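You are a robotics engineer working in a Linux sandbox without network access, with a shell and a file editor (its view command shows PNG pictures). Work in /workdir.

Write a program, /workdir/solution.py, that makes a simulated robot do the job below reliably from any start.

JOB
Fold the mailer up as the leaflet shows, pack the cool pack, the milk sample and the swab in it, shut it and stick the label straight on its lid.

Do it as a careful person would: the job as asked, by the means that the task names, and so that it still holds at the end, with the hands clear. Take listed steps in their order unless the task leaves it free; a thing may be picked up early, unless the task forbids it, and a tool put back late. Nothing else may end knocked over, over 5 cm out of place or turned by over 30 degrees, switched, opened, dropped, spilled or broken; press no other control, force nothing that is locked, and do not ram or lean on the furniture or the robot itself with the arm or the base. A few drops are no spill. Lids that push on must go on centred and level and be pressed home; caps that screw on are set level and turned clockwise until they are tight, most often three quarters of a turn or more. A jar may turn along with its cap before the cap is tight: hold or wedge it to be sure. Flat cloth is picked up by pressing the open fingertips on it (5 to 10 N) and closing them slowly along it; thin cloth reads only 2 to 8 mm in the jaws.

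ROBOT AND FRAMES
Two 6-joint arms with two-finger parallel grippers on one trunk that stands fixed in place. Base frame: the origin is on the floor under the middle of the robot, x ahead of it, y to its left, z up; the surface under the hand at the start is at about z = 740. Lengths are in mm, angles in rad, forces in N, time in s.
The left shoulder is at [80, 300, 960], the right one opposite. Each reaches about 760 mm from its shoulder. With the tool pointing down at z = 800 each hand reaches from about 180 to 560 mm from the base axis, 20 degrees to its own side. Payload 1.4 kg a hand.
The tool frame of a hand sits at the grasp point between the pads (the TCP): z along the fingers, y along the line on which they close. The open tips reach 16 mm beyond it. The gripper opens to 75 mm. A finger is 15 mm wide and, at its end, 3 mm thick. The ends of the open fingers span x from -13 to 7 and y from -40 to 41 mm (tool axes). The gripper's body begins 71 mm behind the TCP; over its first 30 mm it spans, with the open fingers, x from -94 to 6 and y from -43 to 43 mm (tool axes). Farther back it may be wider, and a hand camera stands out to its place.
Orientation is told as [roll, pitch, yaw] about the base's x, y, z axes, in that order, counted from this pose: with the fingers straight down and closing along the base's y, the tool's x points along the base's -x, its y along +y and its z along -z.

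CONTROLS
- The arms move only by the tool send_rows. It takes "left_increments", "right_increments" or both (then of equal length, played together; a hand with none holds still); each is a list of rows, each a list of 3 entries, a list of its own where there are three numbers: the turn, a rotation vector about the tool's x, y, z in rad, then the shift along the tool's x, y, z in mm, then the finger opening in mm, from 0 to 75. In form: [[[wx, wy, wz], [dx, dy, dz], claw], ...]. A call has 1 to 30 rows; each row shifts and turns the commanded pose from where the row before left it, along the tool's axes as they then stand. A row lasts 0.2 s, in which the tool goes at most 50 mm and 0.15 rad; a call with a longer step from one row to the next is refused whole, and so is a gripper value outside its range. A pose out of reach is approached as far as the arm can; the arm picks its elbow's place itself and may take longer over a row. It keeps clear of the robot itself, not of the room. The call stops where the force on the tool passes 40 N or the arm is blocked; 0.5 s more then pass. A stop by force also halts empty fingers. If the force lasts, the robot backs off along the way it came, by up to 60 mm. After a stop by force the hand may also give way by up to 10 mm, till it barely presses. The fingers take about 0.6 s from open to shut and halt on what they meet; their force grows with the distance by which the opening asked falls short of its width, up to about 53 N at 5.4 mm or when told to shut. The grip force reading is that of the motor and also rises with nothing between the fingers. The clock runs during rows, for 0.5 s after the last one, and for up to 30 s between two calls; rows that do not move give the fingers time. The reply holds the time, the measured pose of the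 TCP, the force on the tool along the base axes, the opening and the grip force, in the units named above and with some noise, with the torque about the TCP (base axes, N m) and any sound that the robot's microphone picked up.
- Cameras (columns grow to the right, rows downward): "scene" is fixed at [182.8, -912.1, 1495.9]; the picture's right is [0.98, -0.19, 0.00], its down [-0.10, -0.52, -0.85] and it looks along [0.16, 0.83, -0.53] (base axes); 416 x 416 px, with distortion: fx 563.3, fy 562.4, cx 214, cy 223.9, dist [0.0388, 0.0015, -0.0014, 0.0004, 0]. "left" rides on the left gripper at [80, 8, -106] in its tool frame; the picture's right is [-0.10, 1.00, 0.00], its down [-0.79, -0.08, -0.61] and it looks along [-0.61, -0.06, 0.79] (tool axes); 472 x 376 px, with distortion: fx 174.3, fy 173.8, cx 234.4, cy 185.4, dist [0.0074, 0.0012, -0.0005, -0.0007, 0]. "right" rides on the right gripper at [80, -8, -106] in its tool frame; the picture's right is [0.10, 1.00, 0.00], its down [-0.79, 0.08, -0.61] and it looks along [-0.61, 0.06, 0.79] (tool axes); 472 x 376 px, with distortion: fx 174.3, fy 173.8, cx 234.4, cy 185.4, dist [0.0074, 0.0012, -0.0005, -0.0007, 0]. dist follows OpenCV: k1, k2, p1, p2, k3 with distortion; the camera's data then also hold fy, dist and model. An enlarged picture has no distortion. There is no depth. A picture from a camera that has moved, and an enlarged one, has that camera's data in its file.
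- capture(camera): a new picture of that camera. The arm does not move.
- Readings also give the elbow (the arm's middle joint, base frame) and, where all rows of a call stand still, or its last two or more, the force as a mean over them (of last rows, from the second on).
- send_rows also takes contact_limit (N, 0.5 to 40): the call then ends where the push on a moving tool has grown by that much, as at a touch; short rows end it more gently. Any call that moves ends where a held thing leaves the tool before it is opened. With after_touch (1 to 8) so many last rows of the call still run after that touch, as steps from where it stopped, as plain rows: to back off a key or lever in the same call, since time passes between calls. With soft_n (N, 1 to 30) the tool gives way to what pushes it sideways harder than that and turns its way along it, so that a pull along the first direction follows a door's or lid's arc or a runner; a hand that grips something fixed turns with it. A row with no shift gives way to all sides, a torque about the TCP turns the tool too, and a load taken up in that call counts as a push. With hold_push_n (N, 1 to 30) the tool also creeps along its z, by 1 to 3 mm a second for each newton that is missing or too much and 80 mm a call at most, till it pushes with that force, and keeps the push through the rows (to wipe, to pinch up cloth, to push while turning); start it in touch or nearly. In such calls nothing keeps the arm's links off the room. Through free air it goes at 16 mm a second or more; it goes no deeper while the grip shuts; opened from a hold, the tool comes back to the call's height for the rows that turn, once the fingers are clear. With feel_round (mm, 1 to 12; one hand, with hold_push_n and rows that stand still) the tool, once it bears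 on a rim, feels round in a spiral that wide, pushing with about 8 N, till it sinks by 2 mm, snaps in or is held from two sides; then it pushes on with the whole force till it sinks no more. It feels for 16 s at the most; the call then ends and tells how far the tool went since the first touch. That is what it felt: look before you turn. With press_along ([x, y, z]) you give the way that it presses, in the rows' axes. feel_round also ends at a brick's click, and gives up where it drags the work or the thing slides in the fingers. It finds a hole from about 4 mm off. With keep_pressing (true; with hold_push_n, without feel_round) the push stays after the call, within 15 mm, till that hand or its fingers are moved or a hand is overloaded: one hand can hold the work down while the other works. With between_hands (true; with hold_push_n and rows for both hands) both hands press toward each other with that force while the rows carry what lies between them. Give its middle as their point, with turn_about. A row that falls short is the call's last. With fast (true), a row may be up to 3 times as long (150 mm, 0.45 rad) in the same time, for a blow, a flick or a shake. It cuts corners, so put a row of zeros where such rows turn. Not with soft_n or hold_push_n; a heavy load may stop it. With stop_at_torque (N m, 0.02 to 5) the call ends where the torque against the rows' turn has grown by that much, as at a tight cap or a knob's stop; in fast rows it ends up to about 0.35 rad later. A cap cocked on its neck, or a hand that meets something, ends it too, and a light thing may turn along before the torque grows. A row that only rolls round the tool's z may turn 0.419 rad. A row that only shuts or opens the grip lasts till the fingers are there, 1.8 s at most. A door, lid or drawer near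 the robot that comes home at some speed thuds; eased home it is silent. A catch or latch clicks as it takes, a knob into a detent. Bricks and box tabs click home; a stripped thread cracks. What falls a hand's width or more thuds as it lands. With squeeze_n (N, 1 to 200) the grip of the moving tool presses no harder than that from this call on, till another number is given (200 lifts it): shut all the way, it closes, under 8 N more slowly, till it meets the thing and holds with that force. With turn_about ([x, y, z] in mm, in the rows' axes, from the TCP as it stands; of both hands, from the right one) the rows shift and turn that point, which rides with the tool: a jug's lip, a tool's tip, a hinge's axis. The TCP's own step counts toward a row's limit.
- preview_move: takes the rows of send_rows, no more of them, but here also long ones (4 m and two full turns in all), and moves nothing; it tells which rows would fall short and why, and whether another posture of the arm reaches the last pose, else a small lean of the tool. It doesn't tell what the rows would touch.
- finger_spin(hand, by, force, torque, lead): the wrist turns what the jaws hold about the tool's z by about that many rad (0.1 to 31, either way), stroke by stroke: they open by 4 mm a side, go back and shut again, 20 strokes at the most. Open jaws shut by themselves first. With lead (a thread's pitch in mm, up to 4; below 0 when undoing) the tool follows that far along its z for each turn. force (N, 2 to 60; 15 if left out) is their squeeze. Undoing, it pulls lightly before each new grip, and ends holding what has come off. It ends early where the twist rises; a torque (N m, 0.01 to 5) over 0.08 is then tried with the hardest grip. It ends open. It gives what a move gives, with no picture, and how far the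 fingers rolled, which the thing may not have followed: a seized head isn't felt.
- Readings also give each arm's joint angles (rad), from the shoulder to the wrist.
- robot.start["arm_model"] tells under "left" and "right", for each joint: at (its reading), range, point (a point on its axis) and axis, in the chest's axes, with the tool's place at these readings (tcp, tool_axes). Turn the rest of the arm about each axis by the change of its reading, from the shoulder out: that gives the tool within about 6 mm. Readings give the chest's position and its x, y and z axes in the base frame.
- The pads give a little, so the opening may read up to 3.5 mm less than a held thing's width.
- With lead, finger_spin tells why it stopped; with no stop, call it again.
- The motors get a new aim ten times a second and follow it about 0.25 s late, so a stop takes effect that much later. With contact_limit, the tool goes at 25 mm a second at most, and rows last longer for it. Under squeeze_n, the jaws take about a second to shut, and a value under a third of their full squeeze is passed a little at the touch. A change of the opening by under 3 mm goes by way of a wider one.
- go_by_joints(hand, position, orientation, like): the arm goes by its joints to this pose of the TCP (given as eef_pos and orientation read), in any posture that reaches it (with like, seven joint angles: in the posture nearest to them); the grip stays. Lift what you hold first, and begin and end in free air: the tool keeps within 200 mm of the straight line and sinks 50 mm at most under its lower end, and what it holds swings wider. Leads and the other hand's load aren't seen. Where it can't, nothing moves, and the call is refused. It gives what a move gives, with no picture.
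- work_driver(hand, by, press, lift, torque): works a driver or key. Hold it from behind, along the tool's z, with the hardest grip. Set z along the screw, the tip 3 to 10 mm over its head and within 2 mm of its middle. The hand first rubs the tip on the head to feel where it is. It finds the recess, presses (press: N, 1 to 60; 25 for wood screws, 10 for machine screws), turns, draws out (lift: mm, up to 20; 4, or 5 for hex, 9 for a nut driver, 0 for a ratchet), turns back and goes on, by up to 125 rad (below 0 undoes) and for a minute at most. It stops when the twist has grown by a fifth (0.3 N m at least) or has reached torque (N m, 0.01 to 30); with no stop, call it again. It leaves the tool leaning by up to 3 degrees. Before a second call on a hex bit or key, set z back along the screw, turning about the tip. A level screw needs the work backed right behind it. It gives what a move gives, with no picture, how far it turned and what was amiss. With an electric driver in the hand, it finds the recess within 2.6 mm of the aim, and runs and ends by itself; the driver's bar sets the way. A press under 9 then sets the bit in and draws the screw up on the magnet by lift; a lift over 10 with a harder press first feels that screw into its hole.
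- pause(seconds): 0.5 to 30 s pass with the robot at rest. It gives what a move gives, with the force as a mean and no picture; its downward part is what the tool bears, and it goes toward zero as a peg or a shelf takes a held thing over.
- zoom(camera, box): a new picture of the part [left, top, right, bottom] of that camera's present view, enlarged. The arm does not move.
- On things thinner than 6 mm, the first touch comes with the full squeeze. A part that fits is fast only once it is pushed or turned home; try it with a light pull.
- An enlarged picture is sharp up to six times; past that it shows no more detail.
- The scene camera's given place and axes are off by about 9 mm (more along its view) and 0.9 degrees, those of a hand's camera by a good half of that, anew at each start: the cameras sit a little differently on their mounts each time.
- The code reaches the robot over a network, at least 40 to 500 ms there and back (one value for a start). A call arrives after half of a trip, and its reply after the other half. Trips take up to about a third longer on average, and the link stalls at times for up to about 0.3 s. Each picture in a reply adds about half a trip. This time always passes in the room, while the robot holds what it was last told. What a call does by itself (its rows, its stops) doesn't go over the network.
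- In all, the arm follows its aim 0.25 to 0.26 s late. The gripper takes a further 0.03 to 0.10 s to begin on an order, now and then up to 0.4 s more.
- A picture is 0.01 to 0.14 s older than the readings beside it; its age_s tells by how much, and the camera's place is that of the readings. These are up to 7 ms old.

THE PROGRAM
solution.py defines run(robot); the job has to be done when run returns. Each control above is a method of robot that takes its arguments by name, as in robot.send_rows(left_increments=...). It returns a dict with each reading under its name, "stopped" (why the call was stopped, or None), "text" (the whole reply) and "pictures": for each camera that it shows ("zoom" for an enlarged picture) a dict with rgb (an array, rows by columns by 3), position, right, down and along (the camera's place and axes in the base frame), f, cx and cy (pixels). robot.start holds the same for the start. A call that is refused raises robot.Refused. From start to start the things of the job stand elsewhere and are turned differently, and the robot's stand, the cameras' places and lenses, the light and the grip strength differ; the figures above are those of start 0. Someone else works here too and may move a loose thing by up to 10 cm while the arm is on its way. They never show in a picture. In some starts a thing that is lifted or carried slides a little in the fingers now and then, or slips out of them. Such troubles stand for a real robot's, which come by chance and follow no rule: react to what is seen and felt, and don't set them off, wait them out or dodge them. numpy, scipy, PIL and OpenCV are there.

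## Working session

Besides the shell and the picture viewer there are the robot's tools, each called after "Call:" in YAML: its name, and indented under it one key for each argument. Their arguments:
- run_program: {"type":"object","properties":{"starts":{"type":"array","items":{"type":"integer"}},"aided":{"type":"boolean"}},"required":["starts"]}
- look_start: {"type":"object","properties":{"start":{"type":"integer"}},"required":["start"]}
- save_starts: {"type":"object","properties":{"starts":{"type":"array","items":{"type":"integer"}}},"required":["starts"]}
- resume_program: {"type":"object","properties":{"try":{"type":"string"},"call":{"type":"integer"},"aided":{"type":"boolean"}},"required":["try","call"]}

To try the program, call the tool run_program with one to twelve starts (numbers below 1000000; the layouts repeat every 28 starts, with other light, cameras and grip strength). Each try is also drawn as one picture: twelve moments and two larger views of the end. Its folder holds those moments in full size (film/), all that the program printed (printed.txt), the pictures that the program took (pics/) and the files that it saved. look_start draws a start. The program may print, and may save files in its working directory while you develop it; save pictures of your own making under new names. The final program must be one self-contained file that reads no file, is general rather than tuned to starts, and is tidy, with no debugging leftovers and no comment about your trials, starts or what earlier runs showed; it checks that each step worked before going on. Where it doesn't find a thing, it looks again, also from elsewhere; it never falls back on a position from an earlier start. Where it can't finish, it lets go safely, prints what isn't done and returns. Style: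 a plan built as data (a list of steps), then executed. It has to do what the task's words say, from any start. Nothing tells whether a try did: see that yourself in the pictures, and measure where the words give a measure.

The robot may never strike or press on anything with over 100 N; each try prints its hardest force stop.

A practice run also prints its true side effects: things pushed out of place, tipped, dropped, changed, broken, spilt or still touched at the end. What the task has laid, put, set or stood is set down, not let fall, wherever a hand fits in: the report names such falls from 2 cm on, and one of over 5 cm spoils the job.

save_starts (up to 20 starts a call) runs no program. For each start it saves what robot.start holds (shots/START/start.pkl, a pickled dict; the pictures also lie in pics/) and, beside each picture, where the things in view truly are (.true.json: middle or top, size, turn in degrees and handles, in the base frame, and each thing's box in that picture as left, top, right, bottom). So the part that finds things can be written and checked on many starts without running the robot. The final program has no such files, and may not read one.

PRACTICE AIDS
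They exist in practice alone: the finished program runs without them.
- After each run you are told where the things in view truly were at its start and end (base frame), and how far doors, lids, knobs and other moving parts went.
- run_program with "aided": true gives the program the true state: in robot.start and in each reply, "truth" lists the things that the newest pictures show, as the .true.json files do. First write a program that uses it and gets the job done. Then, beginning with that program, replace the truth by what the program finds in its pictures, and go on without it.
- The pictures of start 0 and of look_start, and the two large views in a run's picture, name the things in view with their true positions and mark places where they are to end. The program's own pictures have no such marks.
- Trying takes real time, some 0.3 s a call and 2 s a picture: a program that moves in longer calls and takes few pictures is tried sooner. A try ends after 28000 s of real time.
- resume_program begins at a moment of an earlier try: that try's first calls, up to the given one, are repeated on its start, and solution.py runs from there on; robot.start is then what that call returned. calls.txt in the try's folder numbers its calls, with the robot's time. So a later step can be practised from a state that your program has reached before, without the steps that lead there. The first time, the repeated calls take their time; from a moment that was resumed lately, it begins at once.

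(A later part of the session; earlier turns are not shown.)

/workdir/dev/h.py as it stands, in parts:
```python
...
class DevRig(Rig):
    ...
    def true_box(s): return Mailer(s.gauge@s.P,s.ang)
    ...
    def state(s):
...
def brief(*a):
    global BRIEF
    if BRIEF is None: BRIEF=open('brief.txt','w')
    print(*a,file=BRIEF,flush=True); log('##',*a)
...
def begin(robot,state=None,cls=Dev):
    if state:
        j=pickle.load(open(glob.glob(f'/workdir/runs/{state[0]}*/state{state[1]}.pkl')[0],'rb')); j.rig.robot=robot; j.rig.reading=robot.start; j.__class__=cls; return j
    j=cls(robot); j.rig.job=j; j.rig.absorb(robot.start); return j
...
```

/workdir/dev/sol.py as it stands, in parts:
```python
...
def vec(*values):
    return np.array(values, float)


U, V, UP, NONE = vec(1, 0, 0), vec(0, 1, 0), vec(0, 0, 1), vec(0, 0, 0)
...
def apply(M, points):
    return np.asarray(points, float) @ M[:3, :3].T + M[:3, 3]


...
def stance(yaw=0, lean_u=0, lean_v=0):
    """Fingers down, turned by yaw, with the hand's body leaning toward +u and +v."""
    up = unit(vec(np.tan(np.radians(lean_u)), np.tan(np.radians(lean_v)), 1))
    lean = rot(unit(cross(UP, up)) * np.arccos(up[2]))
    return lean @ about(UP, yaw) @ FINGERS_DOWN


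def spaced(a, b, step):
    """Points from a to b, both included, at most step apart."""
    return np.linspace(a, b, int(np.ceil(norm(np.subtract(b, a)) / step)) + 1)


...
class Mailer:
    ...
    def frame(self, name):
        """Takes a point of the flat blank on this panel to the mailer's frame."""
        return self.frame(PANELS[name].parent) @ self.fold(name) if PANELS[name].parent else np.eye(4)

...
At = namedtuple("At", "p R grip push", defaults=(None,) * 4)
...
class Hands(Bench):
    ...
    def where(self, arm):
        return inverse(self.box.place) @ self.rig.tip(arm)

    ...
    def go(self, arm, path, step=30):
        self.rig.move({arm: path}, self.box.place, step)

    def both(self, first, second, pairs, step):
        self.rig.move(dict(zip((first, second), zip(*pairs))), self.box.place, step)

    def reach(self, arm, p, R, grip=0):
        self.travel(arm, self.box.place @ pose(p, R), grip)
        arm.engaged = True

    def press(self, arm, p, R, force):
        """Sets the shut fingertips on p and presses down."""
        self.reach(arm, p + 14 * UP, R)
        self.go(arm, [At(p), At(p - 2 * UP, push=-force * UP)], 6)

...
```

Call:
run_program:
  starts: [19,25,5,9]
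  aided: true

```text
start 19: the program ran to its end; ended at 979 s after 586 calls; force stops 0; side effects: none; picture: runs/057_start19/film.png
truly, at the start (base frame, mm): mailer middle [331.0, -69.0, 741.0], turned -103.0 degrees; cool pack middle [279.0, 256.0, 750.0], turned 86.0 degrees; mailer inside top [335.0, -70.0, 743.0], turned -103.0 degrees; milk sample middle [407.0, 241.0, 757.0], turned -34.0 degrees; swab middle [545.0, 206.0, 748.0], turned 131.0 degrees; label middle [422.0, -390.0, 815.0], turned -106.0 degrees; mailer front wall middle [244.0, -49.0, 741.0], turned to 0.0 degrees (shut 90.0, open 0.0); mailer right outer wall middle [304.0, -188.0, 741.0], turned to -0.0 degrees (shut 90.0, open 0.0); mailer back wall middle [419.0, -89.0, 741.0], turned to -0.0 degrees (shut 90.0, open 0.0); mailer right front ear middle [220.0, -160.0, 741.0], turned to -0.0 degrees (shut 90.0, open 0.0); mailer right wall top middle [297.0, -221.0, 741.0], turned to 0.0 degrees (shut 90.0, open 0.0); mailer right back ear middle [392.0, -200.0, 741.0], turned to 0.0 degrees (shut 90.0, open 0.0); mailer left inner wall middle [373.0, 115.0, 741.0], turned to 0.0 degrees (shut 90.0, open 0.0); mailer left front ear middle [271.0, 61.0, 741.0], turned to -0.0 degrees (shut 90.0, open 0.0); mailer left outer wall middle [358.0, 49.0, 741.0], turned to -0.0 degrees (shut 90.0, open 0.0); mailer left wall top middle [366.0, 82.0, 741.0], turned to 0.0 degrees (shut 90.0, open 0.0)
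truly, at the end (base frame, mm): mailer middle [361.0, 0.0, 741.0], turned -98.0 degrees; cool pack middle [397.0, 337.0, 750.0], turned 0.0 degrees; mailer inside top [365.0, -1.0, 743.0], turned -98.0 degrees; milk sample middle [272.0, 318.0, 757.0], turned -34.0 degrees; swab middle [550.0, 239.0, 748.0], turned 180.0 degrees; label middle [422.0, -390.0, 815.0], turned -106.0 degrees; mailer right lid wing middle [418.0, -111.0, 860.0], turned to 0.0 degrees (shut 90.0, open 0.0); label feeder middle [458.0, -400.0, 777.0], turned -106.0 degrees; mailer left inner wall middle [378.0, 128.0, 792.0], turned to 61.9 degrees (shut 90.0, open 0.0); mailer left wall top middle [381.0, 147.0, 767.0], turned to 50.1 degrees (shut 90.0, open 0.0); mailer left lid wing middle [445.0, 92.0, 860.0], turned to 0.1 degrees (shut 90.0, open 0.0); mailer right wall top middle [350.0, -87.0, 802.0], turned to 91.2 degrees (shut 90.0, open 0.0); mailer right outer wall middle [349.0, -90.0, 772.0], turned to 89.5 degrees (shut 90.0, open 0.0); mailer left front ear middle [340.0, 94.0, 771.0], turned to 83.8 degrees (shut 90.0, open 0.0); mailer left outer wall middle [377.0, 118.0, 753.0], turned to 21.5 degrees (shut 90.0, open 0.0); mailer right inner wall middle [350.0, -83.0, 772.0], turned to 88.1 degrees (shut 90.0, open 0.0)
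truly, parts that move: mailer front wall turns from 90 (shut) to 0 (open) degrees: 0 at the start, 0 to 152.7 on the way, 88.6 at the end; mailer right outer wall turns from 90 (shut) to 0 (open) degrees: -0 at the start, -0 to 90.4 on the way, 89.5 at the end; mailer back wall turns from 90 (shut) to 0 (open) degrees: -0 at the start, -0 to 91 on the way, 84.5 at the end; mailer right front ear turns from 90 (shut) to 0 (open) degrees: -0 at the start, -50.8 to 151.5 on the way, 89.5 at the end; mailer right wall top turns from 90 (shut) to 0 (open) degrees: 0 at the start, 0 to 99 on the way, 91.2 at the end; mailer right back ear turns from 90 (shut) to 0 (open) degrees: 0 at the start, 0 to 150.7 on the way, 89.5 at the end; mailer left inner wall turns from 90 (shut) to 0 (open) degrees: 0 at the start, -0.5 to 111.3 on the way, 61.9 at the end; mailer left front ear turns from 90 (shut) to 0 (open) degrees: -0 at the start, -50.8 to 143.7 on the way, 83.8 at the end

start 25: the program ran to its end; ended at 935 s after 551 calls; force stops 0; side effects: none; picture: runs/057_start25/film.png
truly, at the start (base frame, mm): mailer middle [430.0, 83.0, 741.0], turned -113.0 degrees; cool pack middle [614.0, 325.0, 750.0], turned 0.0 degrees; mailer inside top [434.0, 81.0, 743.0], turned -113.0 degrees; milk sample middle [425.0, 420.0, 757.0], turned -167.0 degrees; swab middle [504.0, 513.0, 748.0], turned 65.0 degrees; label middle [509.0, -223.0, 815.0], turned -116.0 degrees; black lead middle [388.0, -430.0, 743.0]; mailer left front ear middle [393.0, 222.0, 741.0], turned to -0.0 degrees (shut 90.0, open 0.0); red lead middle [388.0, -540.0, 743.0]; black plug middle [507.0, -396.0, 746.0], turned -90.0 degrees; mailer left inner wall middle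 [503.0, 257.0, 741.0], turned to 0.0 degrees (shut 90.0, open 0.0); mailer left wall top middle [490.0, 226.0, 741.0], turned to 0.0 degrees (shut 90.0, open 0.0); mailer left outer wall middle [477.0, 195.0, 741.0], turned to -0.0 degrees (shut 90.0, open 0.0); black plug middle [507.0, -464.0, 746.0], turned -90.0 degrees; mailer front wall middle [348.0, 117.0, 741.0], turned to 0.0 degrees (shut 90.0, open 0.0); red plug middle [507.0, -506.0, 746.0], turned -90.0 degrees
truly, at the end (base frame, mm): mailer middle [360.0, 14.0, 741.0], turned -90.0 degrees; cool pack middle [539.0, 385.0, 750.0], turned 0.0 degrees; mailer inside top [364.0, 14.0, 743.0], turned -90.0 degrees; milk sample middle [425.0, 420.0, 757.0], turned -167.0 degrees; swab middle [504.0, 513.0, 748.0], turned 65.0 degrees; label middle [509.0, -223.0, 815.0], turned -116.0 degrees; mailer left inner wall middle [359.0, 201.0, 754.0], turned to 3.5 degrees (shut 90.0, open 0.0); mailer right inner wall middle [361.0, -174.0, 742.0], turned to -0.2 degrees (shut 90.0, open 0.0); mailer left wall top middle [360.0, 170.0, 743.0], turned to 16.2 degrees (shut 90.0, open 0.0); black lead middle [388.0, -430.0, 743.0]; mailer left front ear middle [326.0, 104.0, 771.0], turned to 85.2 degrees (shut 90.0, open 0.0); mailer right wall top middle [361.0, -141.0, 742.0], turned to -0.3 degrees (shut 90.0, open 0.0); mailer left outer wall middle [360.0, 136.0, 742.0], turned to 0.1 degrees (shut 90.0, open 0.0); label feeder middle [543.0, -239.0, 777.0], turned -116.0 degrees; black plug middle [507.0, -396.0, 746.0], turned -90.0 degrees; mailer right outer wall middle [361.0, -107.0, 742.0], turned to 0.3 degrees (shut 90.0, open 0.0)
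truly, parts that move: mailer left front ear turns from 90 (shut) to 0 (open) degrees: -0 at the start, -41.5 to 145.7 on the way, 85.2 at the end; mailer left inner wall turns from 90 (shut) to 0 (open) degrees: 0 at the start, -0.2 to 16.9 on the way, 3.5 at the end; mailer left wall top turns from 90 (shut) to 0 (open) degrees: 0 at the start, -0.4 to 40.1 on the way, 16.2 at the end; mailer left outer wall turns from 90 (shut) to 0 (open) degrees: -0 at the start, -0 to 0.8 on the way, 0.1 at the end; mailer front wall turns from 90 (shut) to 0 (open) degrees: 0 at the start, 0 to 150.2 on the way, 88.9 at the end; mailer right inner wall turns from 90 (shut) to 0 (open) degrees: 0 at the start, -0.7 to 0.5 on the way, -0.2 at the end; mailer right front ear turns from 90 (shut) to 0 (open) degrees: -0 at the start, -41.5 to 151 on the way, 88.4 at the end; mailer back wall turns from 90 (shut) to 0 (open) degrees: -0 at the start, -0 to 0.1 on the way, -0 at the end

start 5: the program ran to its end; ended at 1081 s after 727 calls; force stops 0; side effects: none; picture: runs/057_start5/film.png
truly, at the start (base frame, mm): mailer middle [282.0, -75.0, 741.0], turned -105.0 degrees; cool pack middle [324.0, 280.0, 750.0], turned 146.0 degrees; mailer inside top [285.0, -76.0, 743.0], turned -105.0 degrees; milk sample middle [455.0, 128.0, 757.0], turned -32.0 degrees; swab middle [527.0, 182.0, 748.0], turned 89.0 degrees; label middle [415.0, -405.0, 815.0], turned -115.0 degrees; mailer front wall middle [195.0, -52.0, 741.0], turned to 0.0 degrees (shut 90.0, open 0.0); mailer right outer wall middle [251.0, -192.0, 741.0], turned to -0.0 degrees (shut 90.0, open 0.0); mailer back wall middle [368.0, -97.0, 741.0], turned to -0.0 degrees (shut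 90.0, open 0.0); mailer right front ear middle [167.0, -162.0, 741.0], turned to -0.0 degrees (shut 90.0, open 0.0); mailer right wall top middle [242.0, -225.0, 741.0], turned to 0.0 degrees (shut 90.0, open 0.0); mailer left outer wall middle [312.0, 43.0, 741.0], turned to -0.0 degrees (shut 90.0, open 0.0); mailer left front ear middle [225.0, 58.0, 741.0], turned to -0.0 degrees (shut 90.0, open 0.0); mailer right back ear middle [338.0, -207.0, 741.0], turned to 0.0 degrees (shut 90.0, open 0.0); mailer left back ear middle [396.0, 13.0, 741.0], turned to 0.0 degrees (shut 90.0, open 0.0); mailer right inner wall middle [234.0, -257.0, 741.0], turned to 0.0 degrees (shut 90.0, open 0.0)
truly, at the end (base frame, mm): mailer middle [321.0, 27.0, 741.0], turned -88.0 degrees; cool pack middle [524.0, 389.0, 750.0], turned 179.0 degrees; mailer inside top [325.0, 27.0, 743.0], turned -88.0 degrees; milk sample middle [270.0, 390.0, 757.0], turned -5.0 degrees; swab middle [527.0, 390.0, 768.0], turned -1.0 degrees; label middle [415.0, -405.0, 815.0], turned -115.0 degrees; mailer left inner wall middle [313.0, 215.0, 749.0], turned to -0.4 degrees (shut 90.0, open 0.0); mailer left wall top middle [315.0, 182.0, 742.0], turned to 11.9 degrees (shut 90.0, open 0.0); label feeder middle [450.0, -421.0, 777.0], turned -115.0 degrees; mailer left front ear middle [279.0, 116.0, 774.0], turned to 83.7 degrees (shut 90.0, open 0.0); mailer left outer wall middle [316.0, 148.0, 742.0], turned to 0.1 degrees (shut 90.0, open 0.0); mailer left back ear middle [405.0, 119.0, 768.0], turned to 87.6 degrees (shut 90.0, open 0.0); mailer right inner wall middle [328.0, -162.0, 742.0], turned to -0.1 degrees (shut 90.0, open 0.0); mailer right wall top middle [326.0, -128.0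, 742.0], turned to -0.1 degrees (shut 90.0, open 0.0); mailer right outer wall middle [325.0, -94.0, 742.0], turned to 0.1 degrees (shut 90.0, open 0.0); mailer left lid wing middle [495.0, 136.0, 742.0], turned to 0.1 degrees (shut 90.0, open 0.0)
truly, parts that move: mailer front wall turns from 90 (shut) to 0 (open) degrees: 0 at the start, 0 to 151.3 on the way, 81.2 at the end; mailer right outer wall turns from 90 (shut) to 0 (open) degrees: -0 at the start, -0 to 0.7 on the way, 0.1 at the end; mailer back wall turns from 90 (shut) to 0 (open) degrees: -0 at the start, -0 to -0 on the way, 0 at the end; mailer right front ear turns from 90 (shut) to 0 (open) degrees: -0 at the start, -45.7 to 149.1 on the way, 87 at the end; mailer right wall top turns from 90 (shut) to 0 (open) degrees: 0 at the start, -0.7 to 0.3 on the way, -0.1 at the end; mailer left outer wall turns from 90 (shut) to 0 (open) degrees: -0 at the start, -0 to 4.4 on the way, 0.1 at the end; mailer left front ear turns from 90 (shut) to 0 (open) degrees: -0 at the start, -45.7 to 143.5 on the way, 83.7 at the end; mailer right back ear turns from 90 (shut) to 0 (open) degrees: 0 at the start, 0 to 149.8 on the way, 88.3 at the end

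start 9: the program ran to its end; ended at 340 s after 303 calls; force stops 0; side effects: none; picture: runs/057_start9/film.png
truly, at the start (base frame, mm): mailer middle [465.0, 16.0, 741.0], turned -123.0 degrees; cool pack middle [479.0, 372.0, 750.0], turned -139.0 degrees; mailer inside top [468.0, 14.0, 743.0], turned -123.0 degrees; milk sample middle [368.0, 216.0, 757.0], turned 20.0 degrees; swab middle [675.0, 188.0, 748.0], turned -82.0 degrees; label middle [496.0, -418.0, 815.0], turned -81.0 degrees; mailer right front ear middle [329.0, -32.0, 741.0], turned to -0.0 degrees (shut 90.0, open 0.0); mailer right wall top middle [381.0, -115.0, 741.0], turned to 0.0 degrees (shut 90.0, open 0.0); mailer right inner wall middle [363.0, -143.0, 741.0], turned to 0.0 degrees (shut 90.0, open 0.0); mailer right outer wall middle [399.0, -86.0, 741.0], turned to -0.0 degrees (shut 90.0, open 0.0); mailer left front ear middle [452.0, 159.0, 741.0], turned to -0.0 degrees (shut 90.0, open 0.0); mailer front wall middle [390.0, 64.0, 741.0], turned to 0.0 degrees (shut 90.0, open 0.0); mailer right back ear middle [477.0, -128.0, 741.0], turned to 0.0 degrees (shut 90.0, open 0.0); mailer left outer wall middle [531.0, 118.0, 741.0], turned to -0.0 degrees (shut 90.0, open 0.0); mailer left wall top middle [549.0, 146.0, 741.0], turned to 0.0 degrees (shut 90.0, open 0.0); mailer left inner wall middle [567.0, 174.0, 741.0], turned to 0.0 degrees (shut 90.0, open 0.0)
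truly, at the end (base frame, mm): mailer middle [449.0, 24.0, 741.0], turned -93.0 degrees; cool pack middle [479.0, 372.0, 750.0], turned -139.0 degrees; mailer inside top [453.0, 24.0, 743.0], turned -93.0 degrees; milk sample middle [359.0, 327.0, 757.0], turned 20.0 degrees; swab middle [547.0, 309.0, 748.0], turned 7.0 degrees; label middle [496.0, -418.0, 815.0], turned -81.0 degrees; mailer right inner wall middle [438.0, -165.0, 742.0], turned to 0.0 degrees (shut 90.0, open 0.0); mailer left inner wall middle [459.0, 212.0, 742.0], turned to 0.0 degrees (shut 90.0, open 0.0); mailer left front ear middle [367.0, 142.0, 742.0], turned to 0.0 degrees (shut 90.0, open 0.0); mailer left wall top middle [457.0, 179.0, 742.0], turned to 0.1 degrees (shut 90.0, open 0.0); mailer right wall top middle [440.0, -131.0, 742.0], turned to 0.1 degrees (shut 90.0, open 0.0); label feeder middle [534.0, -411.0, 777.0], turned -81.0 degrees; mailer left outer wall middle [455.0, 145.0, 742.0], turned to 0.0 degrees (shut 90.0, open 0.0); mailer right front ear middle [354.0, -85.0, 742.0], turned to 0.0 degrees (shut 90.0, open 0.0); mailer right outer wall middle [442.0, -98.0, 742.0], turned to 0.0 degrees (shut 90.0, open 0.0); mailer right back ear middle [530.0, -95.0, 742.0], turned to 0.1 degrees (shut 90.0, open 0.0)
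truly, parts that move: mailer right front ear turns from 90 (shut) to 0 (open) degrees: -0 at the start, -0 to 0.1 on the way, 0 at the end; mailer right wall top turns from 90 (shut) to 0 (open) degrees: 0 at the start, 0 to 0.1 on the way, 0.1 at the end; mailer right inner wall turns from 90 (shut) to 0 (open) degrees: 0 at the start, 0 to 0.1 on the way, 0 at the end; mailer right outer wall turns from 90 (shut) to 0 (open) degrees: -0 at the start, -0 to 0.1 on the way, 0 at the end; mailer left front ear turns from 90 (shut) to 0 (open) degrees: -0 at the start, -0 to -0 on the way, 0 at the end; mailer front wall turns from 90 (shut) to 0 (open) degrees: 0 at the start, 0 to 0.1 on the way, 0.1 at the end; mailer right back ear turns from 90 (shut) to 0 (open) degrees: 0 at the start, 0 to 0.1 on the way, 0.1 at the end; mailer left outer wall turns from 90 (shut) to 0 (open) degrees: -0 at the start, -0 to -0 on the way, 0 at the end
```

```bash
cd /workdir; cat > tmp/br.sh <<'E'
#!/bin/bash
# compact brief
for d in "$@"; do for f in /workdir/runs/$d*/brief.txt; do echo "== $(basename $(dirname $f))"; sed -e 's/sol.Trouble: //; s/sol.NoRoute: //; s/ < perform:[0-9]*//; s/ | err *$//; s/^  *//; s/\.0\b//g' -e 's/^\([0-9]*\) [a-z].* @ \([0-9]*\)$/#\1@\2/' $f | cut -c1-200 | awk '/^#/{printf "\n%s ",$0;next}{printf "%s; ",$0}END{print ""}'; done; done
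E
chmod +x tmp/br.sh; tmp/br.sh 057
```

```text
== 057_start19

#0@0 gauge (8.2,1.5,0.3); 
#1@136 157 inspect label (-1,-1.8,-0.3) moved 1; edge 210 leaflet (710,-70,0) cool(-5.4,0.1,3.7) milk(1.8,-0.1,33.7) swab(-3.6,-1.2,-1.3); 
#2@157 160 inspect cool pack (-2.3,-1,-0.3) moved 3; 171 carried cool pack (400,340,0) err (3,-3,0.3) tilt 0; 174 inspect milk sample (1.5,2.1,33.7) moved 2; 185 carried milk sample (280,320,0) err (-1.9,-2.7,-33.7) tilt 0; 188 inspect swab (-2.5,0.8,-0.3) moved 2; 199 carried swab (560,240,180) err (3.5,0.1,0.3) tilt 0; 199 slide to (370,15,0); 214 look  (0.8,-0,-0.1) drift21 ; 239 look  (1.2,-0.5,-0.1) drift1 front=34; 
#3@239 257 look  (0.5,0.5,-0.1) drift1 front=90 lfe=-26 rfe=-26; 
#4@257 273 look  (0.9,-0.4,-0.1) drift1 lfe=84 front=78; 
#5@273 289 look  (1.2,-0,-0.3) drift1 rfe=89 front=73; 
#6@289 307 look  (1,-0.1,-0.3) drift0 front=91; 
#7@307 328 look  (0.8,-0.4,-0.3) drift1 lbe=24 | err front-6 ; 
#8@328 344 look  (0.9,-0,-0.4) drift1 lbe=89 | err front-6 ; 
#9@344 369 look  (1.1,-0,-0.3) drift1 rbe=32 | err front-6 ; 
#10@369 385 look  (1.2,-0.1,-0.3) drift1 rbe=89 | err front-6 ; 
#11@385 406 look  (1,0.1,-0.4) drift1 lo=0 lt=15 li=3 | err front-6 ; 
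#12@406 423 look  (0.9,0.4,-0.3) drift1 ro=0 rt=12 ri=2 | err front-7 ; 
#13@423 436 look  (-0.3,1.3,0.2) drift3 back=91 | err front-7 ; 464 look  (0,1,-0.1) drift3 ro=90 rt=92 ri=88 | err rfe-5 rt-26 ri-29 FIX; 
#14@464 495 look  (-0.1,-0.4,-0.2) drift1 lo=52 lt=49 li=62 | err lbe-11 lt-12 li-38 FIX; TROUBLE 495 the left inner stands at only 62 degrees @ check:1620 < close_side:1795; 501 look  (0.1,-0.3,-0.3) drift0 ; 524 look  (0.4,0.6,0.1) drift5 lo=21 lt=50 li=62 | err lo+68 lt+33 li+44 FIX; TROUBLE 524 the left inner stands at only 62 degrees @ check:1620 < close_side:1795; 530 look  (0.4,2,0.1) drift0 ; 553 look  (-0,-0.1,-0.2) drift1 lo=22 lt=50 li=62 | err lo+67 lt+32 li+41 FIX; TROUBLE 553 the left inner stands at only 62 degrees @ check:1620 < close_side:1795; 559 look  (-0.1,0.7,-0.4) drift0 ; 582 look  (-0,0.4,0) drift2 lo=22 lt=50 li=62 | err lo+68 lt+34 li+42 FIX; TROUBLE 582 the left inner stands at only 62 degrees @ check:1620 < close_side:1795; GAVE UP; END cpu52 floor=0 front=89 back=84 lid=-0 tuck=-0 lfe=84 lbe=89 lw=0 lo=22 lt=50 li=62 rfe=90 rbe=90 rw=0 ro=90 rt=91 ri=88 cool(-8.9,338.8,7.6) milk(-130.2,303.4,-26.4) swab(155.8,261.9,-172.4) labe(; 
== 057_start25

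#0@0 gauge (9.1,-3.6,-0.7); 
#1@121 144 inspect label (-1.6,1.4,0.7) moved 4; edge 260 leaflet (735,-20,-4) cool(-4.2,4.2,0.7) milk(1,-2,167.7) swab(3.7,3.5,-4.3); 
#2@144 147 inspect cool pack (3.8,5,0.7) moved 8; 158 carried cool pack (560,380,0) err (-10.1,-3.3,-0.7) tilt 0; 158 slide to (400,15,0); 173 look  (0.9,-0.3,0.2) drift8 ; TROUBLE 181 a move ended early (stopped in row 11 (left hand): the arm was blocked (hand on something outside); the commanded pose is now the measured one) @ play:672 < move:650 < move:67 < both:1333 ; 191 look  (0.4,-0.2,0.1) drift1 front=4; TROUBLE 200 a move ended early (out of reach) @ play:672 < move:650 < move:67 < both:1333 < prise:1401 < lift_front:1635; 210 look  (0.6,0,0.1) drift34 front=17; 210 slide to (370,15,0); 226 look  (1.1,-0.7,0.4) drift11 ; 
#3@226 245 look  (0.6,0.3,-0) drift1 front=89 lfe=-20 rfe=-20; 
#4@245 261 look  (1.2,0,-0) drift1 lfe=86 front=77; 
#5@261 277 look  (0.9,-0.2,-0) drift1 rfe=89 front=72; 
#6@277 295 look  (0.9,0.2,0.2) drift1 front=89; 
#7@295 320 look  (0.5,0.3,0.1) drift1 lbe=35 | err front-6 ; 
#8@320 336 look  (0.7,0.8,0.1) drift1 lbe=88 | err front-6 ; 
#9@336 336 slide to (370,15,0); 351 look  (0.2,0.5,0.1) drift3  | err front-6 ; 376 look  (0.9,-0.1,0.1) drift1 rbe=34 | err front-6 ; 
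#10@376 393 look  (0.9,-0.6,0.1) drift1 rbe=88 | err front-6 ; 
#11@393 414 look  (0.8,-0.2,0.1) drift1 lo=0 lt=16 li=4 | err front-6 li+9 ; 
#12@414 414 slide to (360,15,0); 429 look  (0.8,0,0) drift2  | err front-7 li+9 ; 454 look  (0.9,0.3,0.1) drift1 ro=1 rt=-0 ri=-0 | err front-6 li+10 ; TROUBLE 454 the right inner still lies on the table @ check_raised:1629 < lift_side:1701; 460 look  (0.8,0.3,0.1) drift1  | err front-6 li+10 ; 485 look  (0.2,0.6,0.1) drift2 ro=0 rt=-0 ri=-0 | err front-6 li+10 ; TROUBLE 485 the right inner still lies on the table @ check_raised:1629 < lift_side:1701; 491 look  (0.5,0.1,0) drift1  | err front-6 li+10 ; 516 look  (0.5,0.5,0.2) drift3 ro=1 rt=-0 ri=-0 | err front-6 li+10 ; TROUBLE 516 the right inner still lies on the table @ check_raised:1629 < lift_side:1701; 522 look  (0.6,-0.4,0.1) drift1  | err front-6 li+10 ; 547 look  (0.2,0.8,0.1) drift2 ro=0 rt=-0 ri=-0 | err front-6 li+10 ; TROUBLE 547 the right inner still lies on the table @ check_raised:1629 < lift_side:1701; GAVE UP; END cpu51 floor=0 front=89 back=-0 lid=0 tuck=0 lfe=85 lbe=88 lw=0 lo=0 lt=16 li=4 rfe=88 rbe=88 rw=0 ro=0 rt=-0 ri=-0 cool(180.5,369.5,-0.3) milk(66.7,405.1,-167.3) swab(146.3,497.7,64.7) labe(147.2,; 
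== 057_start5

#0@0 gauge (-3.7,4.6,1.2); 
#1@143 164 inspect label (3.5,2,-0.2) moved 4; edge 155 leaflet (625,-110,0) cool(-1.6,0.4,2.8) milk(2.6,-0.9,30.8) swab(2.3,-1,-0.2); 
#2@164 167 inspect cool pack (-1.6,0.4,-0.2) moved 0; 178 carried cool pack (480,400,180) err (4.5,1.2,0.2) tilt 0; 181 inspect milk sample (-2.8,0.5,30.8) moved 6; 192 carried milk sample (260,400,30) err (-4.6,-3.1,-33.8) tilt 0; 195 inspect swab (1.3,-4,0.8) moved 3; 206 carried swab (480,400,0) err (-6.5,-2.3,0.2) tilt 0; 206 slide to (370,135,15); 222 look  (1.4,0.3,0.3) drift36 ; 222 slide to (370,135,15); 237 look  (1.3,0,0.1) drift11 ; 237 slide to (370,135,15); 252 look  (0.8,0.4,0.3) drift5 ; TROUBLE 260 a move ended early (out of reach) @ play:672 < move:650 < move:67 < both:1333 < prise:1399 < lift_front:1635; 270 look  (0.8,0,0.2) drift1 front=9; TROUBLE 278 a move ended early (out of reach) @ play:672 < move:650 < move:67 < both:1333 < prise:1399 < lift_front:1635; 288 look  (0.9,0.2,0.2) drift33 front=26; 291 inspect cool pack (-0.5,1.8,-0.2) moved 6; 302 carried cool pack (420,200,180) err (2.1,2.5,0.2) tilt 0; 317 inspect swab (8.2,0.6,0.8) moved 209; 323 inspect swab (8.2,-1.4,0.8) moved 2; 329 inspect swab (8.2,-1.4,0.8) moved 0; TROUBLE 332 the swab isn't where it was seen @ approach:1582 < carry:1591 < carry:114 < clear_away:1528 < make_ready:1514; 338 look  (1.5,-0.4,0.1) drift1 ; 341 inspect cool pack (-2.2,-2.5,-0.2) moved 0; 352 carried cool pack (520,400,180) err (7.5,-0.6,0.2) tilt 0; 367 inspect swab (10.5,-1.7,0.8) moved 224; 373 inspect swab (24.4,3.5,-0.2) moved 15; FIX; 384 carried swab (520,400,0) err (-5.5,0.6,0.2) tilt 0; 384 slide to (370,135,15); 399 look  (1.1,0.1,0.3) drift4 ; 399 slide to (370,135,15); 414 look  (1.2,0.2,0.3) drift1 ; 
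#3@414 432 look  (0.8,0.4,0.3) drift1 front=89 lfe=-22 rfe=-22; 
#4@432 448 look  (1.2,0.3,0.3) drift1 lfe=84 front=77; 
#5@448 464 look  (0.7,-0,0.3) drift1 rfe=88 front=72; 
#6@464 482 look  (0.8,0.6,0) drift1 front=90; 
#7@482 482 slide to (310,15,0); 497 look  (1.1,0.3,0.3) drift20 ; 522 look  (1.3,0.1,0.2) drift1 lbe=31; 
#8@522 538 look  (1.1,0.2,0.2) drift1 lbe=88; 
#9@538 563 look  (1.4,-0.2,0.2) drift1 rbe=31; 
#10@563 580 look  (1.5,-0.4,0.2) drift1 rbe=88; 
#11@580 605 look  (1.3,0.1,0.3) drift2 lo=0 lt=12 li=-0; 
#12@605 630 look  (1,-0,0.3) drift1 ro=0 rt=-0 ri=-0; TROUBLE 630 the right inner still lies on the table @ check_raised:1629 < lift_side:1701; 636 look  (1.2,0,0.3) drift1 ; 661 look  (0.7,0.3,-0) drift1 ro=0 rt=-0 ri=-0; TROUBLE 661 the right inner still lies on the table @ check_raised:1629 < lift_side:1701; 667 look  (0.7,0.4,0) drift1 ; 692 look  (0.8,-0.1,-0) drift1 ro=0 rt=-0 ri=-0; TROUBLE 692 the right inner still lies on the table @ check_raised:1629 < lift_side:1701; 698 look  (0.8,-0.3,-0) drift1 ; 723 look  (1.2,0.2,0) drift1 ro=0 rt=-0 ri=-0; TROUBLE 723 the right inner still lies on the table @ check_raised:1629 < lift_side:1701; GAVE UP; END cpu88 floor=0 front=81 back=0 lid=0 tuck=-0 lfe=84 lbe=88 lw=0 lo=0 lt=12 li=-0 rfe=87 rbe=88 rw=0 ro=0 rt=-0 ri=-0 cool(217.3,353.9,176.8) milk(-36.5,364.7,-7.2) swab(220.3,354.8,-3.2) labe(77.8,; 
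== 057_start9

#0@0 gauge (0.7,-10,-1.5); 
#1@122 143 inspect label (2.8,-1.3,0.5) moved 4; edge 300 leaflet (780,-85,0) cool(-2.4,-1,-179.5) milk(-3.3,1.4,-18.5) swab(-2,-4.6,3.5); 
#2@143 146 inspect milk sample (-0.2,1.4,-18.5) moved 3; 157 carried milk sample (360,320,0) err (2.6,0.9,18.5) tilt 0; 160 inspect swab (4.6,5.8,0.5) moved 12; 171 carried swab (560,300,0) err (-10,-2.1,5.5) tilt 0; 171 slide to (440,15,0); 186 look  (0.4,1.1,0.1) drift8 ; 186 slide to (440,15,0); 201 look  (0.2,0.6,0.2) drift4 ; TROUBLE 220 no free route for the right hand @ route:751 < travel:756 < travel:1115 < reach:1336 < prise:1394 < lift_front:1635; 227 look  (0,0.8,0.2) drift1 front=0; TROUBLE 246 no free route for the right hand @ route:751 < travel:756 < travel:1115 < reach:1336 < prise:1394 < lift_front:1635; 253 look  (-0.1,0.6,0.2) drift1 front=0; TROUBLE 272 no free route for the right hand @ route:751 < travel:756 < travel:1115 < reach:1336 < prise:1394 < lift_front:1635; 279 look  (0.1,0.6,0.2) drift1 front=0; TROUBLE 298 no free route for the right hand @ route:751 < travel:756 < travel:1115 < reach:1336 < prise:1394 < lift_front:1635; GAVE UP; END cpu62 floor=0 front=0 back=0 lid=-0 tuck=-0 lfe=0 lbe=0 lw=0 lo=0 lt=0 li=0 rfe=0 rbe=0 rw=0 ro=0 rt=0 ri=0 cool(10.7,349.6,-135.8) milk(-106.6,298.1,23.2) swab(82.1,290.5,10.2) labe(71.3,-438.2,1; 
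```

```bash
cd /workdir; awk '/## 11 lift/,/## 454/' runs/057_start25/log.txt | grep -v '^===\|slide\|press' | cut -c1-130; echo; awk '/## 12 lift/,/## 423/' runs/057_start19/log.txt | cut -c1-130; echo;  awk '/## 2 lift/,/## 210/' runs/057_start25/log.txt | grep -v 'carry\|slide' | cut -c1-170; grep -h ' pv' runs/057_start9/log.txt | cut -c1-200 | sort | uniq -c | sort -rn | head -4
```

```text
## 11 lift the left side off the table @ 393
399 prise l[2 219 -2]e[2 -3 -2] | 
400 prise l[2 216 -2]e[2 -1 -2]d28 r[-1 -21 1]e[-1 -1 0]d25 | 
401 prise l[4 177 53]e[4 -17 -2] r[-0 -23 0]e[-0 -3 -0]d15 | 
402 prise l[-0 227 53]e[-0 -3 -2] r[-1 -24 -0]e[-1 -4 -1]d15 | 
403 prise l[3 221 -2]e[3 -1 -2] | 
404 prise l[4 217 -2]e[4 -1 -2]d28 r[-1 -21 1]e[-1 -1 0]d25 | 
405 prise l[3 191 52]e[3 -3 -3] r[-1 -23 1]e[-1 -3 0]d15 | li=17 lt=40
406 prise l[0 230 53]e[0 -0 -2] r[-1 -24 -0]e[-1 -4 -1]d16 | li=4 lt=16
## 414 look (0.8,-0.2,0.1) drift1 lo=0 lt=16 li=4 | err front-6 li+9 
## 12 lift the right side off the table @ 414
## 429 look (0.8,0.0,0.0) drift2 | err front-7 li+9 
435 prise r[2 -222 1]e[2 0 1] | 
436 prise r[2 -216 1]e[2 1 1]d29 l[-0 17 1]e[-0 -3 0]d23 | 
437 prise r[3 -181 55]e[3 12 0] l[0 19 0]e[0 -1 -0]d13 | 
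438 prise r[-1 -231 56]e[-1 -1 1] l[1 20 -0]e[1 0 -1]d14 | 
439 prise r[1 -222 1]e[1 -0 1] | 
440 prise r[2 -217 1]e[2 1 1]d29 l[-0 17 1]e[-0 -3 0]d23 | 
441 prise r[3 -183 55]e[3 10 0] l[0 18 0]e[0 -2 -0]d13 | 
442 prise r[-1 -233 57]e[-1 -3 2] l[1 20 -0]e[1 0 -1]d14 | 
443 prise r[2 -226 -0]e[2 -4 -0] | 
444 prise r[3 -217 0]e[3 1 0]d29 l[0 16 1]e[0 -4 0]d22 | 
445 prise r[4 -183 56]e[4 10 1] l[0 18 0]e[0 -2 -0]d13 | 
446 prise r[-1 -232 57]e[-1 -2 2] l[1 20 -0]e[1 -0 -1]d14 | 
## 454 look (0.9,0.3,0.1) drift1 ro=1 rt=-0 ri=-0 | err front-6 li+10 

## 12 lift the right side off the table @ 406
409 press l[2 22 0]e[2 2 -0]d15 | 
412 prise r[3 -227 -1]e[3 -5 -1] | 
413 prise r[4 -217 -1]e[4 1 -1]d29 l[1 18 1]e[1 -2 1]d22 | 
414 prise r[4 -195 54]e[4 -1 -1]d15 l[2 20 1]e[2 -0 0]d14 | ro=4 rt=32 ri=16
415 prise r[0 -233 53]e[0 -3 -2] l[2 21 0]e[2 1 -0]d15 | ro=0 rt=12 ri=2
## 423 look (0.9,0.4,-0.3) drift1 ro=0 rt=12 ri=2 | err front-7 

## 2 lift the front wall off the table @ 144
## 147 inspect cool pack (3.8,5.0,0.7) moved 8
## 158 carried cool pack (560.0,380.0,0.0) err (-10.1,-3.3,-0.7) tilt 0
161 press l[-1 106 2]e[-1 -0 0] | 
164 press r[-0 -107 2]e[-0 -1 0] | 
## 173 look (0.9,-0.3,0.2) drift8 | err 
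176 press l[33 -41 1]e[-2 1 0]d21 | 
179 prise r[-121 -41 -1]e[2 4 -1] | 
180 prise r[-116 -41 -1]e[0 4 -1]d51 l[26 -40 -1]e[-9 2 -2]d53 | 
 !! ['stopped in row 11 (left hand): the arm was blocked (hand on something outside); the commanded pose is now the measured one']
181 prise r[-118 -42 23]e[0 0 0] l[34 -42 4]e[0 0 0] | front=4
## TROUBLE 181 sol.Trouble: a move ended early (stopped in row 11 (left hand): the arm was blocked (hand on something outside); the commanded pose is now the measured one
182 release l[27 -23 53]e[-7 2 -8] | 
183 release r[-116 -41 81]e[3 1 -2] | 
## 191 look (0.4,-0.2,0.1) drift1 front=4 | err 
194 press l[34 -40 1]e[-1 2 0]d21 | 
197 prise r[-121 -43 -1]e[1 2 -1] | 
198 prise r[-117 -43 -0]e[-0 2 -0]d52 l[26 -40 -1]e[-9 2 -1]d53 | 
199 prise r[-107 -43 30]e[-6 2 -14]d35 l[29 -40 -1]e[-6 2 -1]d32 | front=35
 !! ['right hand out of reach, approached as far as the arm can: row 1 (row 1: the arm would meet the other arm; short by 9.0 mm and 0.035 rad)']
200 prise r[-108 -43 30]e[0 0 0] l[30 -40 -1]e[-5 2 -1]d20 | 
## TROUBLE 200 sol.Trouble: a move ended early (out of reach) @ play:672 < move:650 < move:67 < both:1333 < prise:1401 < lift_front:1635 < perform:1933
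201 release l[22 -23 54]e[-13 2 -3]d13 | M(33,5,0) front=17
202 release r[-81 -35 90]e[28 9 0]d28 | M(33,5,0) 
 REFUSED go_by_joints was refused: it found no way there; nothing moved
## 210 look (0.6,0.0,0.1) drift34 front=17 | err 
      4  pv right hand would fall short: row 18, 19 (row 18: the arm would meet the other arm; short by 13.0 mm and 0.0 rad; no clear posture reaches the last pose from here; it does with the tool turned by [
      4  pv right hand would fall short: row 16, 17 (row 16: the arm would meet the other arm; short by 13.0 mm and 0.0 rad; no clear posture reaches the last pose from here; it does with the tool turned by [
      2  pv right hand would fall short: row 18, 19 (row 18: the arm would meet the other arm; short by 14.0 mm and 0.0 rad; no clear posture reaches the last pose from here; it does with the tool turned by [
      2  pv right hand would fall short: row 17, 18 (row 17: the arm would meet the other arm; short by 6.0 mm and 0.035 rad; no clear posture reaches the last pose from here; it does with the tool turned by 
```

```bash
cd /workdir; cat > solution.py <<'E'
import sys; sys.path.insert(0,'/workdir/dev')
from h import *
@guarded
def run(robot):
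    j=begin(robot,('057_start25',414),Watch); r=j.rig; r.verbose=0; s=-1; arm,holder=j.right,j.left
    out=V*s; edge=vec(0,219.5*s,0)
    j.press(holder, vec(0, -20 * s, 2.5), stance(0, 0, -10 * s), 15); w=-15*UP
    def h(): return apply(r.true_box().frame(('inner',s)),edge)[2]
    for grip,lean,F,st in [(0,3,10,3.5),(0,3,10,.7),(0,3,5,.7),(0,15,10,.7),(0,15,5,3.5),(70,4,3,3.5),(70,4,6,3.5),(70,4,10,3.5),(70,12,3,3.5),(70,12,6,3.5),(70,12,6,.7),(0,3,10,3.5)]:
        R=stance(0,0,lean*s); y=R[:,1]*np.sign(R[:,1]@out); off=-y*grip/2 if grip else 2.5*out
        e=edge+off
        j.reach(arm,e+6*out+14*UP,R,grip)
        j.go(arm,[At(e+6*out+UP),At(e+5*out,push=-6*UP),At(e,push=-2*out-4.5*UP)],5); z0=(j.where(arm)[:3,3]-e)
        e2=e-.45*F*out
        j.both(arm,holder,[(At(e2,push=-F*out-4.5*UP),At(push=w+.6*F*out))],4); z1=(j.where(arm)[:3,3]-e)
        j.both(arm,holder,[(At(e2+UP*z,push=-F*out),At()) for z in spaced(0,7,st)]+[(At(),At())],8); h1=h(); z2=(j.where(arm)[:3,3]-e)
        j.both(arm,holder,[(At(e2,push=-F*out-2*UP),At()),(At(e+8*out,push=NONE),At(push=w)),(At(e+8*out+14*UP),At())],8)
        brief(grip,lean,F,st,'z',z0.round(1),z1.round(1),z2.round(1),'h %.1f rest %.1f'%(h1,h()),r.state())
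E
```

```text
(no output)
```

Call:
resume_program:
  try: "057_start25"
  call: 414
  aided: true

```text
start 25: the program ran to its end; ended at 822 s after 75 calls; force stops 0; side effects: ms box is still touched; picture: runs/058_start25/film.png
truly, at the start (base frame, mm): mailer middle [430.0, 83.0, 741.0], turned -113.0 degrees; cool pack middle [614.0, 325.0, 750.0], turned 0.0 degrees; mailer inside top [434.0, 81.0, 743.0], turned -113.0 degrees; milk sample middle [425.0, 420.0, 757.0], turned -167.0 degrees; swab middle [504.0, 513.0, 748.0], turned 65.0 degrees; label middle [509.0, -223.0, 815.0], turned -116.0 degrees; black lead middle [388.0, -430.0, 743.0]; mailer left front ear middle [393.0, 222.0, 741.0], turned to -0.0 degrees (shut 90.0, open 0.0); red lead middle [388.0, -540.0, 743.0]; black plug middle [507.0, -396.0, 746.0], turned -90.0 degrees; mailer left inner wall middle [503.0, 257.0, 741.0], turned to 0.0 degrees (shut 90.0, open 0.0); mailer left wall top middle [490.0, 226.0, 741.0], turned to 0.0 degrees (shut 90.0, open 0.0); mailer left outer wall middle [477.0, 195.0, 741.0], turned to -0.0 degrees (shut 90.0, open 0.0); black plug middle [507.0, -464.0, 746.0], turned -90.0 degrees; mailer front wall middle [348.0, 117.0, 741.0], turned to 0.0 degrees (shut 90.0, open 0.0); red plug middle [507.0, -506.0, 746.0], turned -90.0 degrees
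truly, at the end (base frame, mm): mailer middle [367.0, 20.0, 741.0], turned -89.0 degrees; cool pack middle [539.0, 385.0, 750.0], turned 0.0 degrees; mailer inside top [371.0, 20.0, 743.0], turned -89.0 degrees; milk sample middle [425.0, 420.0, 757.0], turned -167.0 degrees; swab middle [504.0, 513.0, 748.0], turned 65.0 degrees; label middle [462.0, -250.0, 784.0], turned -92.0 degrees; mailer right inner wall middle [371.0, -169.0, 743.0], turned to 1.2 degrees (shut 90.0, open 0.0); mailer front wall middle [308.0, 19.0, 772.0], turned to 89.2 degrees (shut 90.0, open 0.0); mailer left front ear middle [332.0, 109.0, 771.0], turned to 85.2 degrees (shut 90.0, open 0.0); mailer right wall top middle [370.0, -135.0, 742.0], turned to 1.1 degrees (shut 90.0, open 0.0); mailer back wall middle [457.0, 22.0, 741.0], turned to 0.0 degrees (shut 90.0, open 0.0); mailer left outer wall middle [365.0, 141.0, 741.0], turned to 0.0 degrees (shut 90.0, open 0.0); mailer left back ear middle [454.0, 110.0, 768.0], turned to 88.0 degrees (shut 90.0, open 0.0); mailer right outer wall middle [370.0, -102.0, 742.0], turned to 0.1 degrees (shut 90.0, open 0.0); mailer right front ear middle [336.0, -69.0, 771.0], turned to 87.2 degrees (shut 90.0, open 0.0); mailer left wall top middle [364.0, 175.0, 742.0], turned to 15.4 degrees (shut 90.0, open 0.0)
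truly, parts that move: mailer left front ear turns from 90 (shut) to 0 (open) degrees: -0 at the start, -42.2 to 145.2 on the way, 85.2 at the end; mailer left inner wall turns from 90 (shut) to 0 (open) degrees: 0 at the start, -0.4 to 17.8 on the way, 4.2 at the end; mailer left wall top turns from 90 (shut) to 0 (open) degrees: 0 at the start, -0.5 to 38.8 on the way, 15.4 at the end; mailer left outer wall turns from 90 (shut) to 0 (open) degrees: -0 at the start, -0 to 0.8 on the way, 0 at the end; mailer front wall turns from 90 (shut) to 0 (open) degrees: 0 at the start, 0 to 150.3 on the way, 89.2 at the end; mailer right inner wall turns from 90 (shut) to 0 (open) degrees: 0 at the start, 0 to 5.5 on the way, 1.2 at the end; mailer right front ear turns from 90 (shut) to 0 (open) degrees: -0 at the start, -42.2 to 148.8 on the way, 87.2 at the end; mailer back wall turns from 90 (shut) to 0 (open) degrees: -0 at the start, -0 to -0 on the way, 0 at the end
```

```bash
cd /workdir; cat $(ls -d runs/* | tail -1)/brief.txt
```

```text
0 3 10 3.5 z [-2.3 -5.9  5.2] [0.  5.2 6.1] [ 1.9 30.8 11.8] h 0.3 rest 0.0 rfe=87
0 3 10 0.7 z [1.2 1.6 0.3] [0.7 5.5 0.6] [1.  6.1 8. ] h 7.8 rest 0.4 
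0 3 5 0.7 z [0.7 0.5 1.4] [1.7 4.  0.8] [1.5 4.1 8.3] h 7.9 rest 2.7 
0 15 10 0.7 z [-0.2 -3.2  0.6] [2.1 5.4 1.1] [2.2 5.4 8.2] h 8.9 rest 3.4 
0 15 5 3.5 z [ 1.  -2.7  0.1] [1.5 4.  0.3] [1.3 4.  7.1] h 9.2 rest 4.7 
70 4 3 3.5 z [ 0.1 -4.5  0. ] [ 0.1 -0.4  0.1] [0.6 3.4 7.7] h 11.3 rest 4.7 
70 4 6 3.5 z [ 0.7 -1.4  0.2] [0.9 4.6 0.5] [1.1 4.9 7.2] h 10.6 rest 4.9 
70 4 10 3.5 z [-0.7 -5.3 -0.6] [-0.7  6.1  0.9] [-0.7  6.6  8.2] h 12.0 rest 3.2 
70 12 3 3.5 z [-0.3 -3.1  0.6] [-0.3 -2.1  0.2] [-0.7  3.3  8.3] h 9.4 rest 3.8 
70 12 6 3.5 z [-0.9 -0.6  0.6] [-0.2  4.7  1.6] [-0.3  5.2  9.2] h 11.4 rest 4.7 
70 12 6 0.7 z [-1.5 -7.4 -0.7] [-0.2  4.7  1.4] [-0.3  4.9 10.2] h 13.3 rest 4.9 
0 3 10 3.5 z [-1.2 -1.   0.4] [-0.5  5.5  0.5] [-0.7  6.2  8.4] h 12.7 rest 2.8 
```

```bash
cd /workdir; stat -c '%y %n' solution.py runs/058_start25/brief.txt runs/057_start{19,25,5,9}/brief.txt runs/057_start*/state1[456]*.pkl | cut -c12-19,36-; awk '/## 14 roll/,/## 495/' runs/057_start19/log.txt | cut -c1-150
```

```text
16:02:04 solution.py
16:20:52 runs/058_start25/brief.txt
15:58:44 runs/057_start19/brief.txt
15:56:34 runs/057_start25/brief.txt
15:59:21 runs/057_start5/brief.txt
15:46:35 runs/057_start9/brief.txt
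15:43:30 runs/057_start19/state157.pkl
15:43:32 runs/057_start25/state144.pkl
15:43:25 runs/057_start5/state164.pkl
15:43:17 runs/057_start9/state143.pkl
## 14 roll the left side over its ears @ 464
467 pinch r[-62 -35 38]e[-2 -0 -0]g2.4 | t1 
468 close_side r[-61 -35 37]e[-1 -0 -1]g2.4 | t1 
472 stand_strip l[-9 59 89]e[-1 -2 -0] | li=13 lfe=89 lo=82 lt=58 lbe=88
474 stand_strip l[-9 157 92]e[-1 0 -1] | front=89 li=5 lfe=85 lo=44 lt=32
476 roll_strip l[-12 82 19]e[-4 -0 2]g23.5 | li=70 lfe=90 lo=90 lt=92 lbe=90
 !! ['stopped in row 3 (left hand): the held thing left the tool; the commanded pose is now the measured one']
 !! ['stopped in row 1 (left hand): the held thing left the tool; the commanded pose is now the measured one']
479 lock_strip l[-10 84 14]e[-2 -1 0]g17.5 | li=100 lt=72
480 lock_strip l[-11 87 11]e[-3 -1 -1]g13.2 | li=108 lfe=91 lt=69
481 lock_strip l[-11 88 11]e[-3 0 -0]g9.5 | li=111
482 lock_strip l[-12 88 7]e[-4 0 -2]g13.9 | li=109 lfe=90
483 lock_strip l[-10 88 73]e[-2 2 -3]g22.0 | t1 li=62 lfe=87 lo=58 lt=51
484 lock_strip l[-8 87 69]e[-0 1 2]g3.2 | li=66 lo=51 lt=53
485 lock_strip l[-12 84 61]e[-4 -1 -1]d30g3.8 | li=69 lo=57 lt=49 lbe=100
486 lift_off l[-9 86 87]e[-1 0 0]g3.7 | li=62 lo=52 lbe=89
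487 release r[-60 -62 78]e[1 -1 -1]g23.5 | 
## 495 look (-0.1,-0.4,-0.2) drift1 lo=52 lt=49 li=62 | err lbe-11 lt-12 li-38 FIX
```

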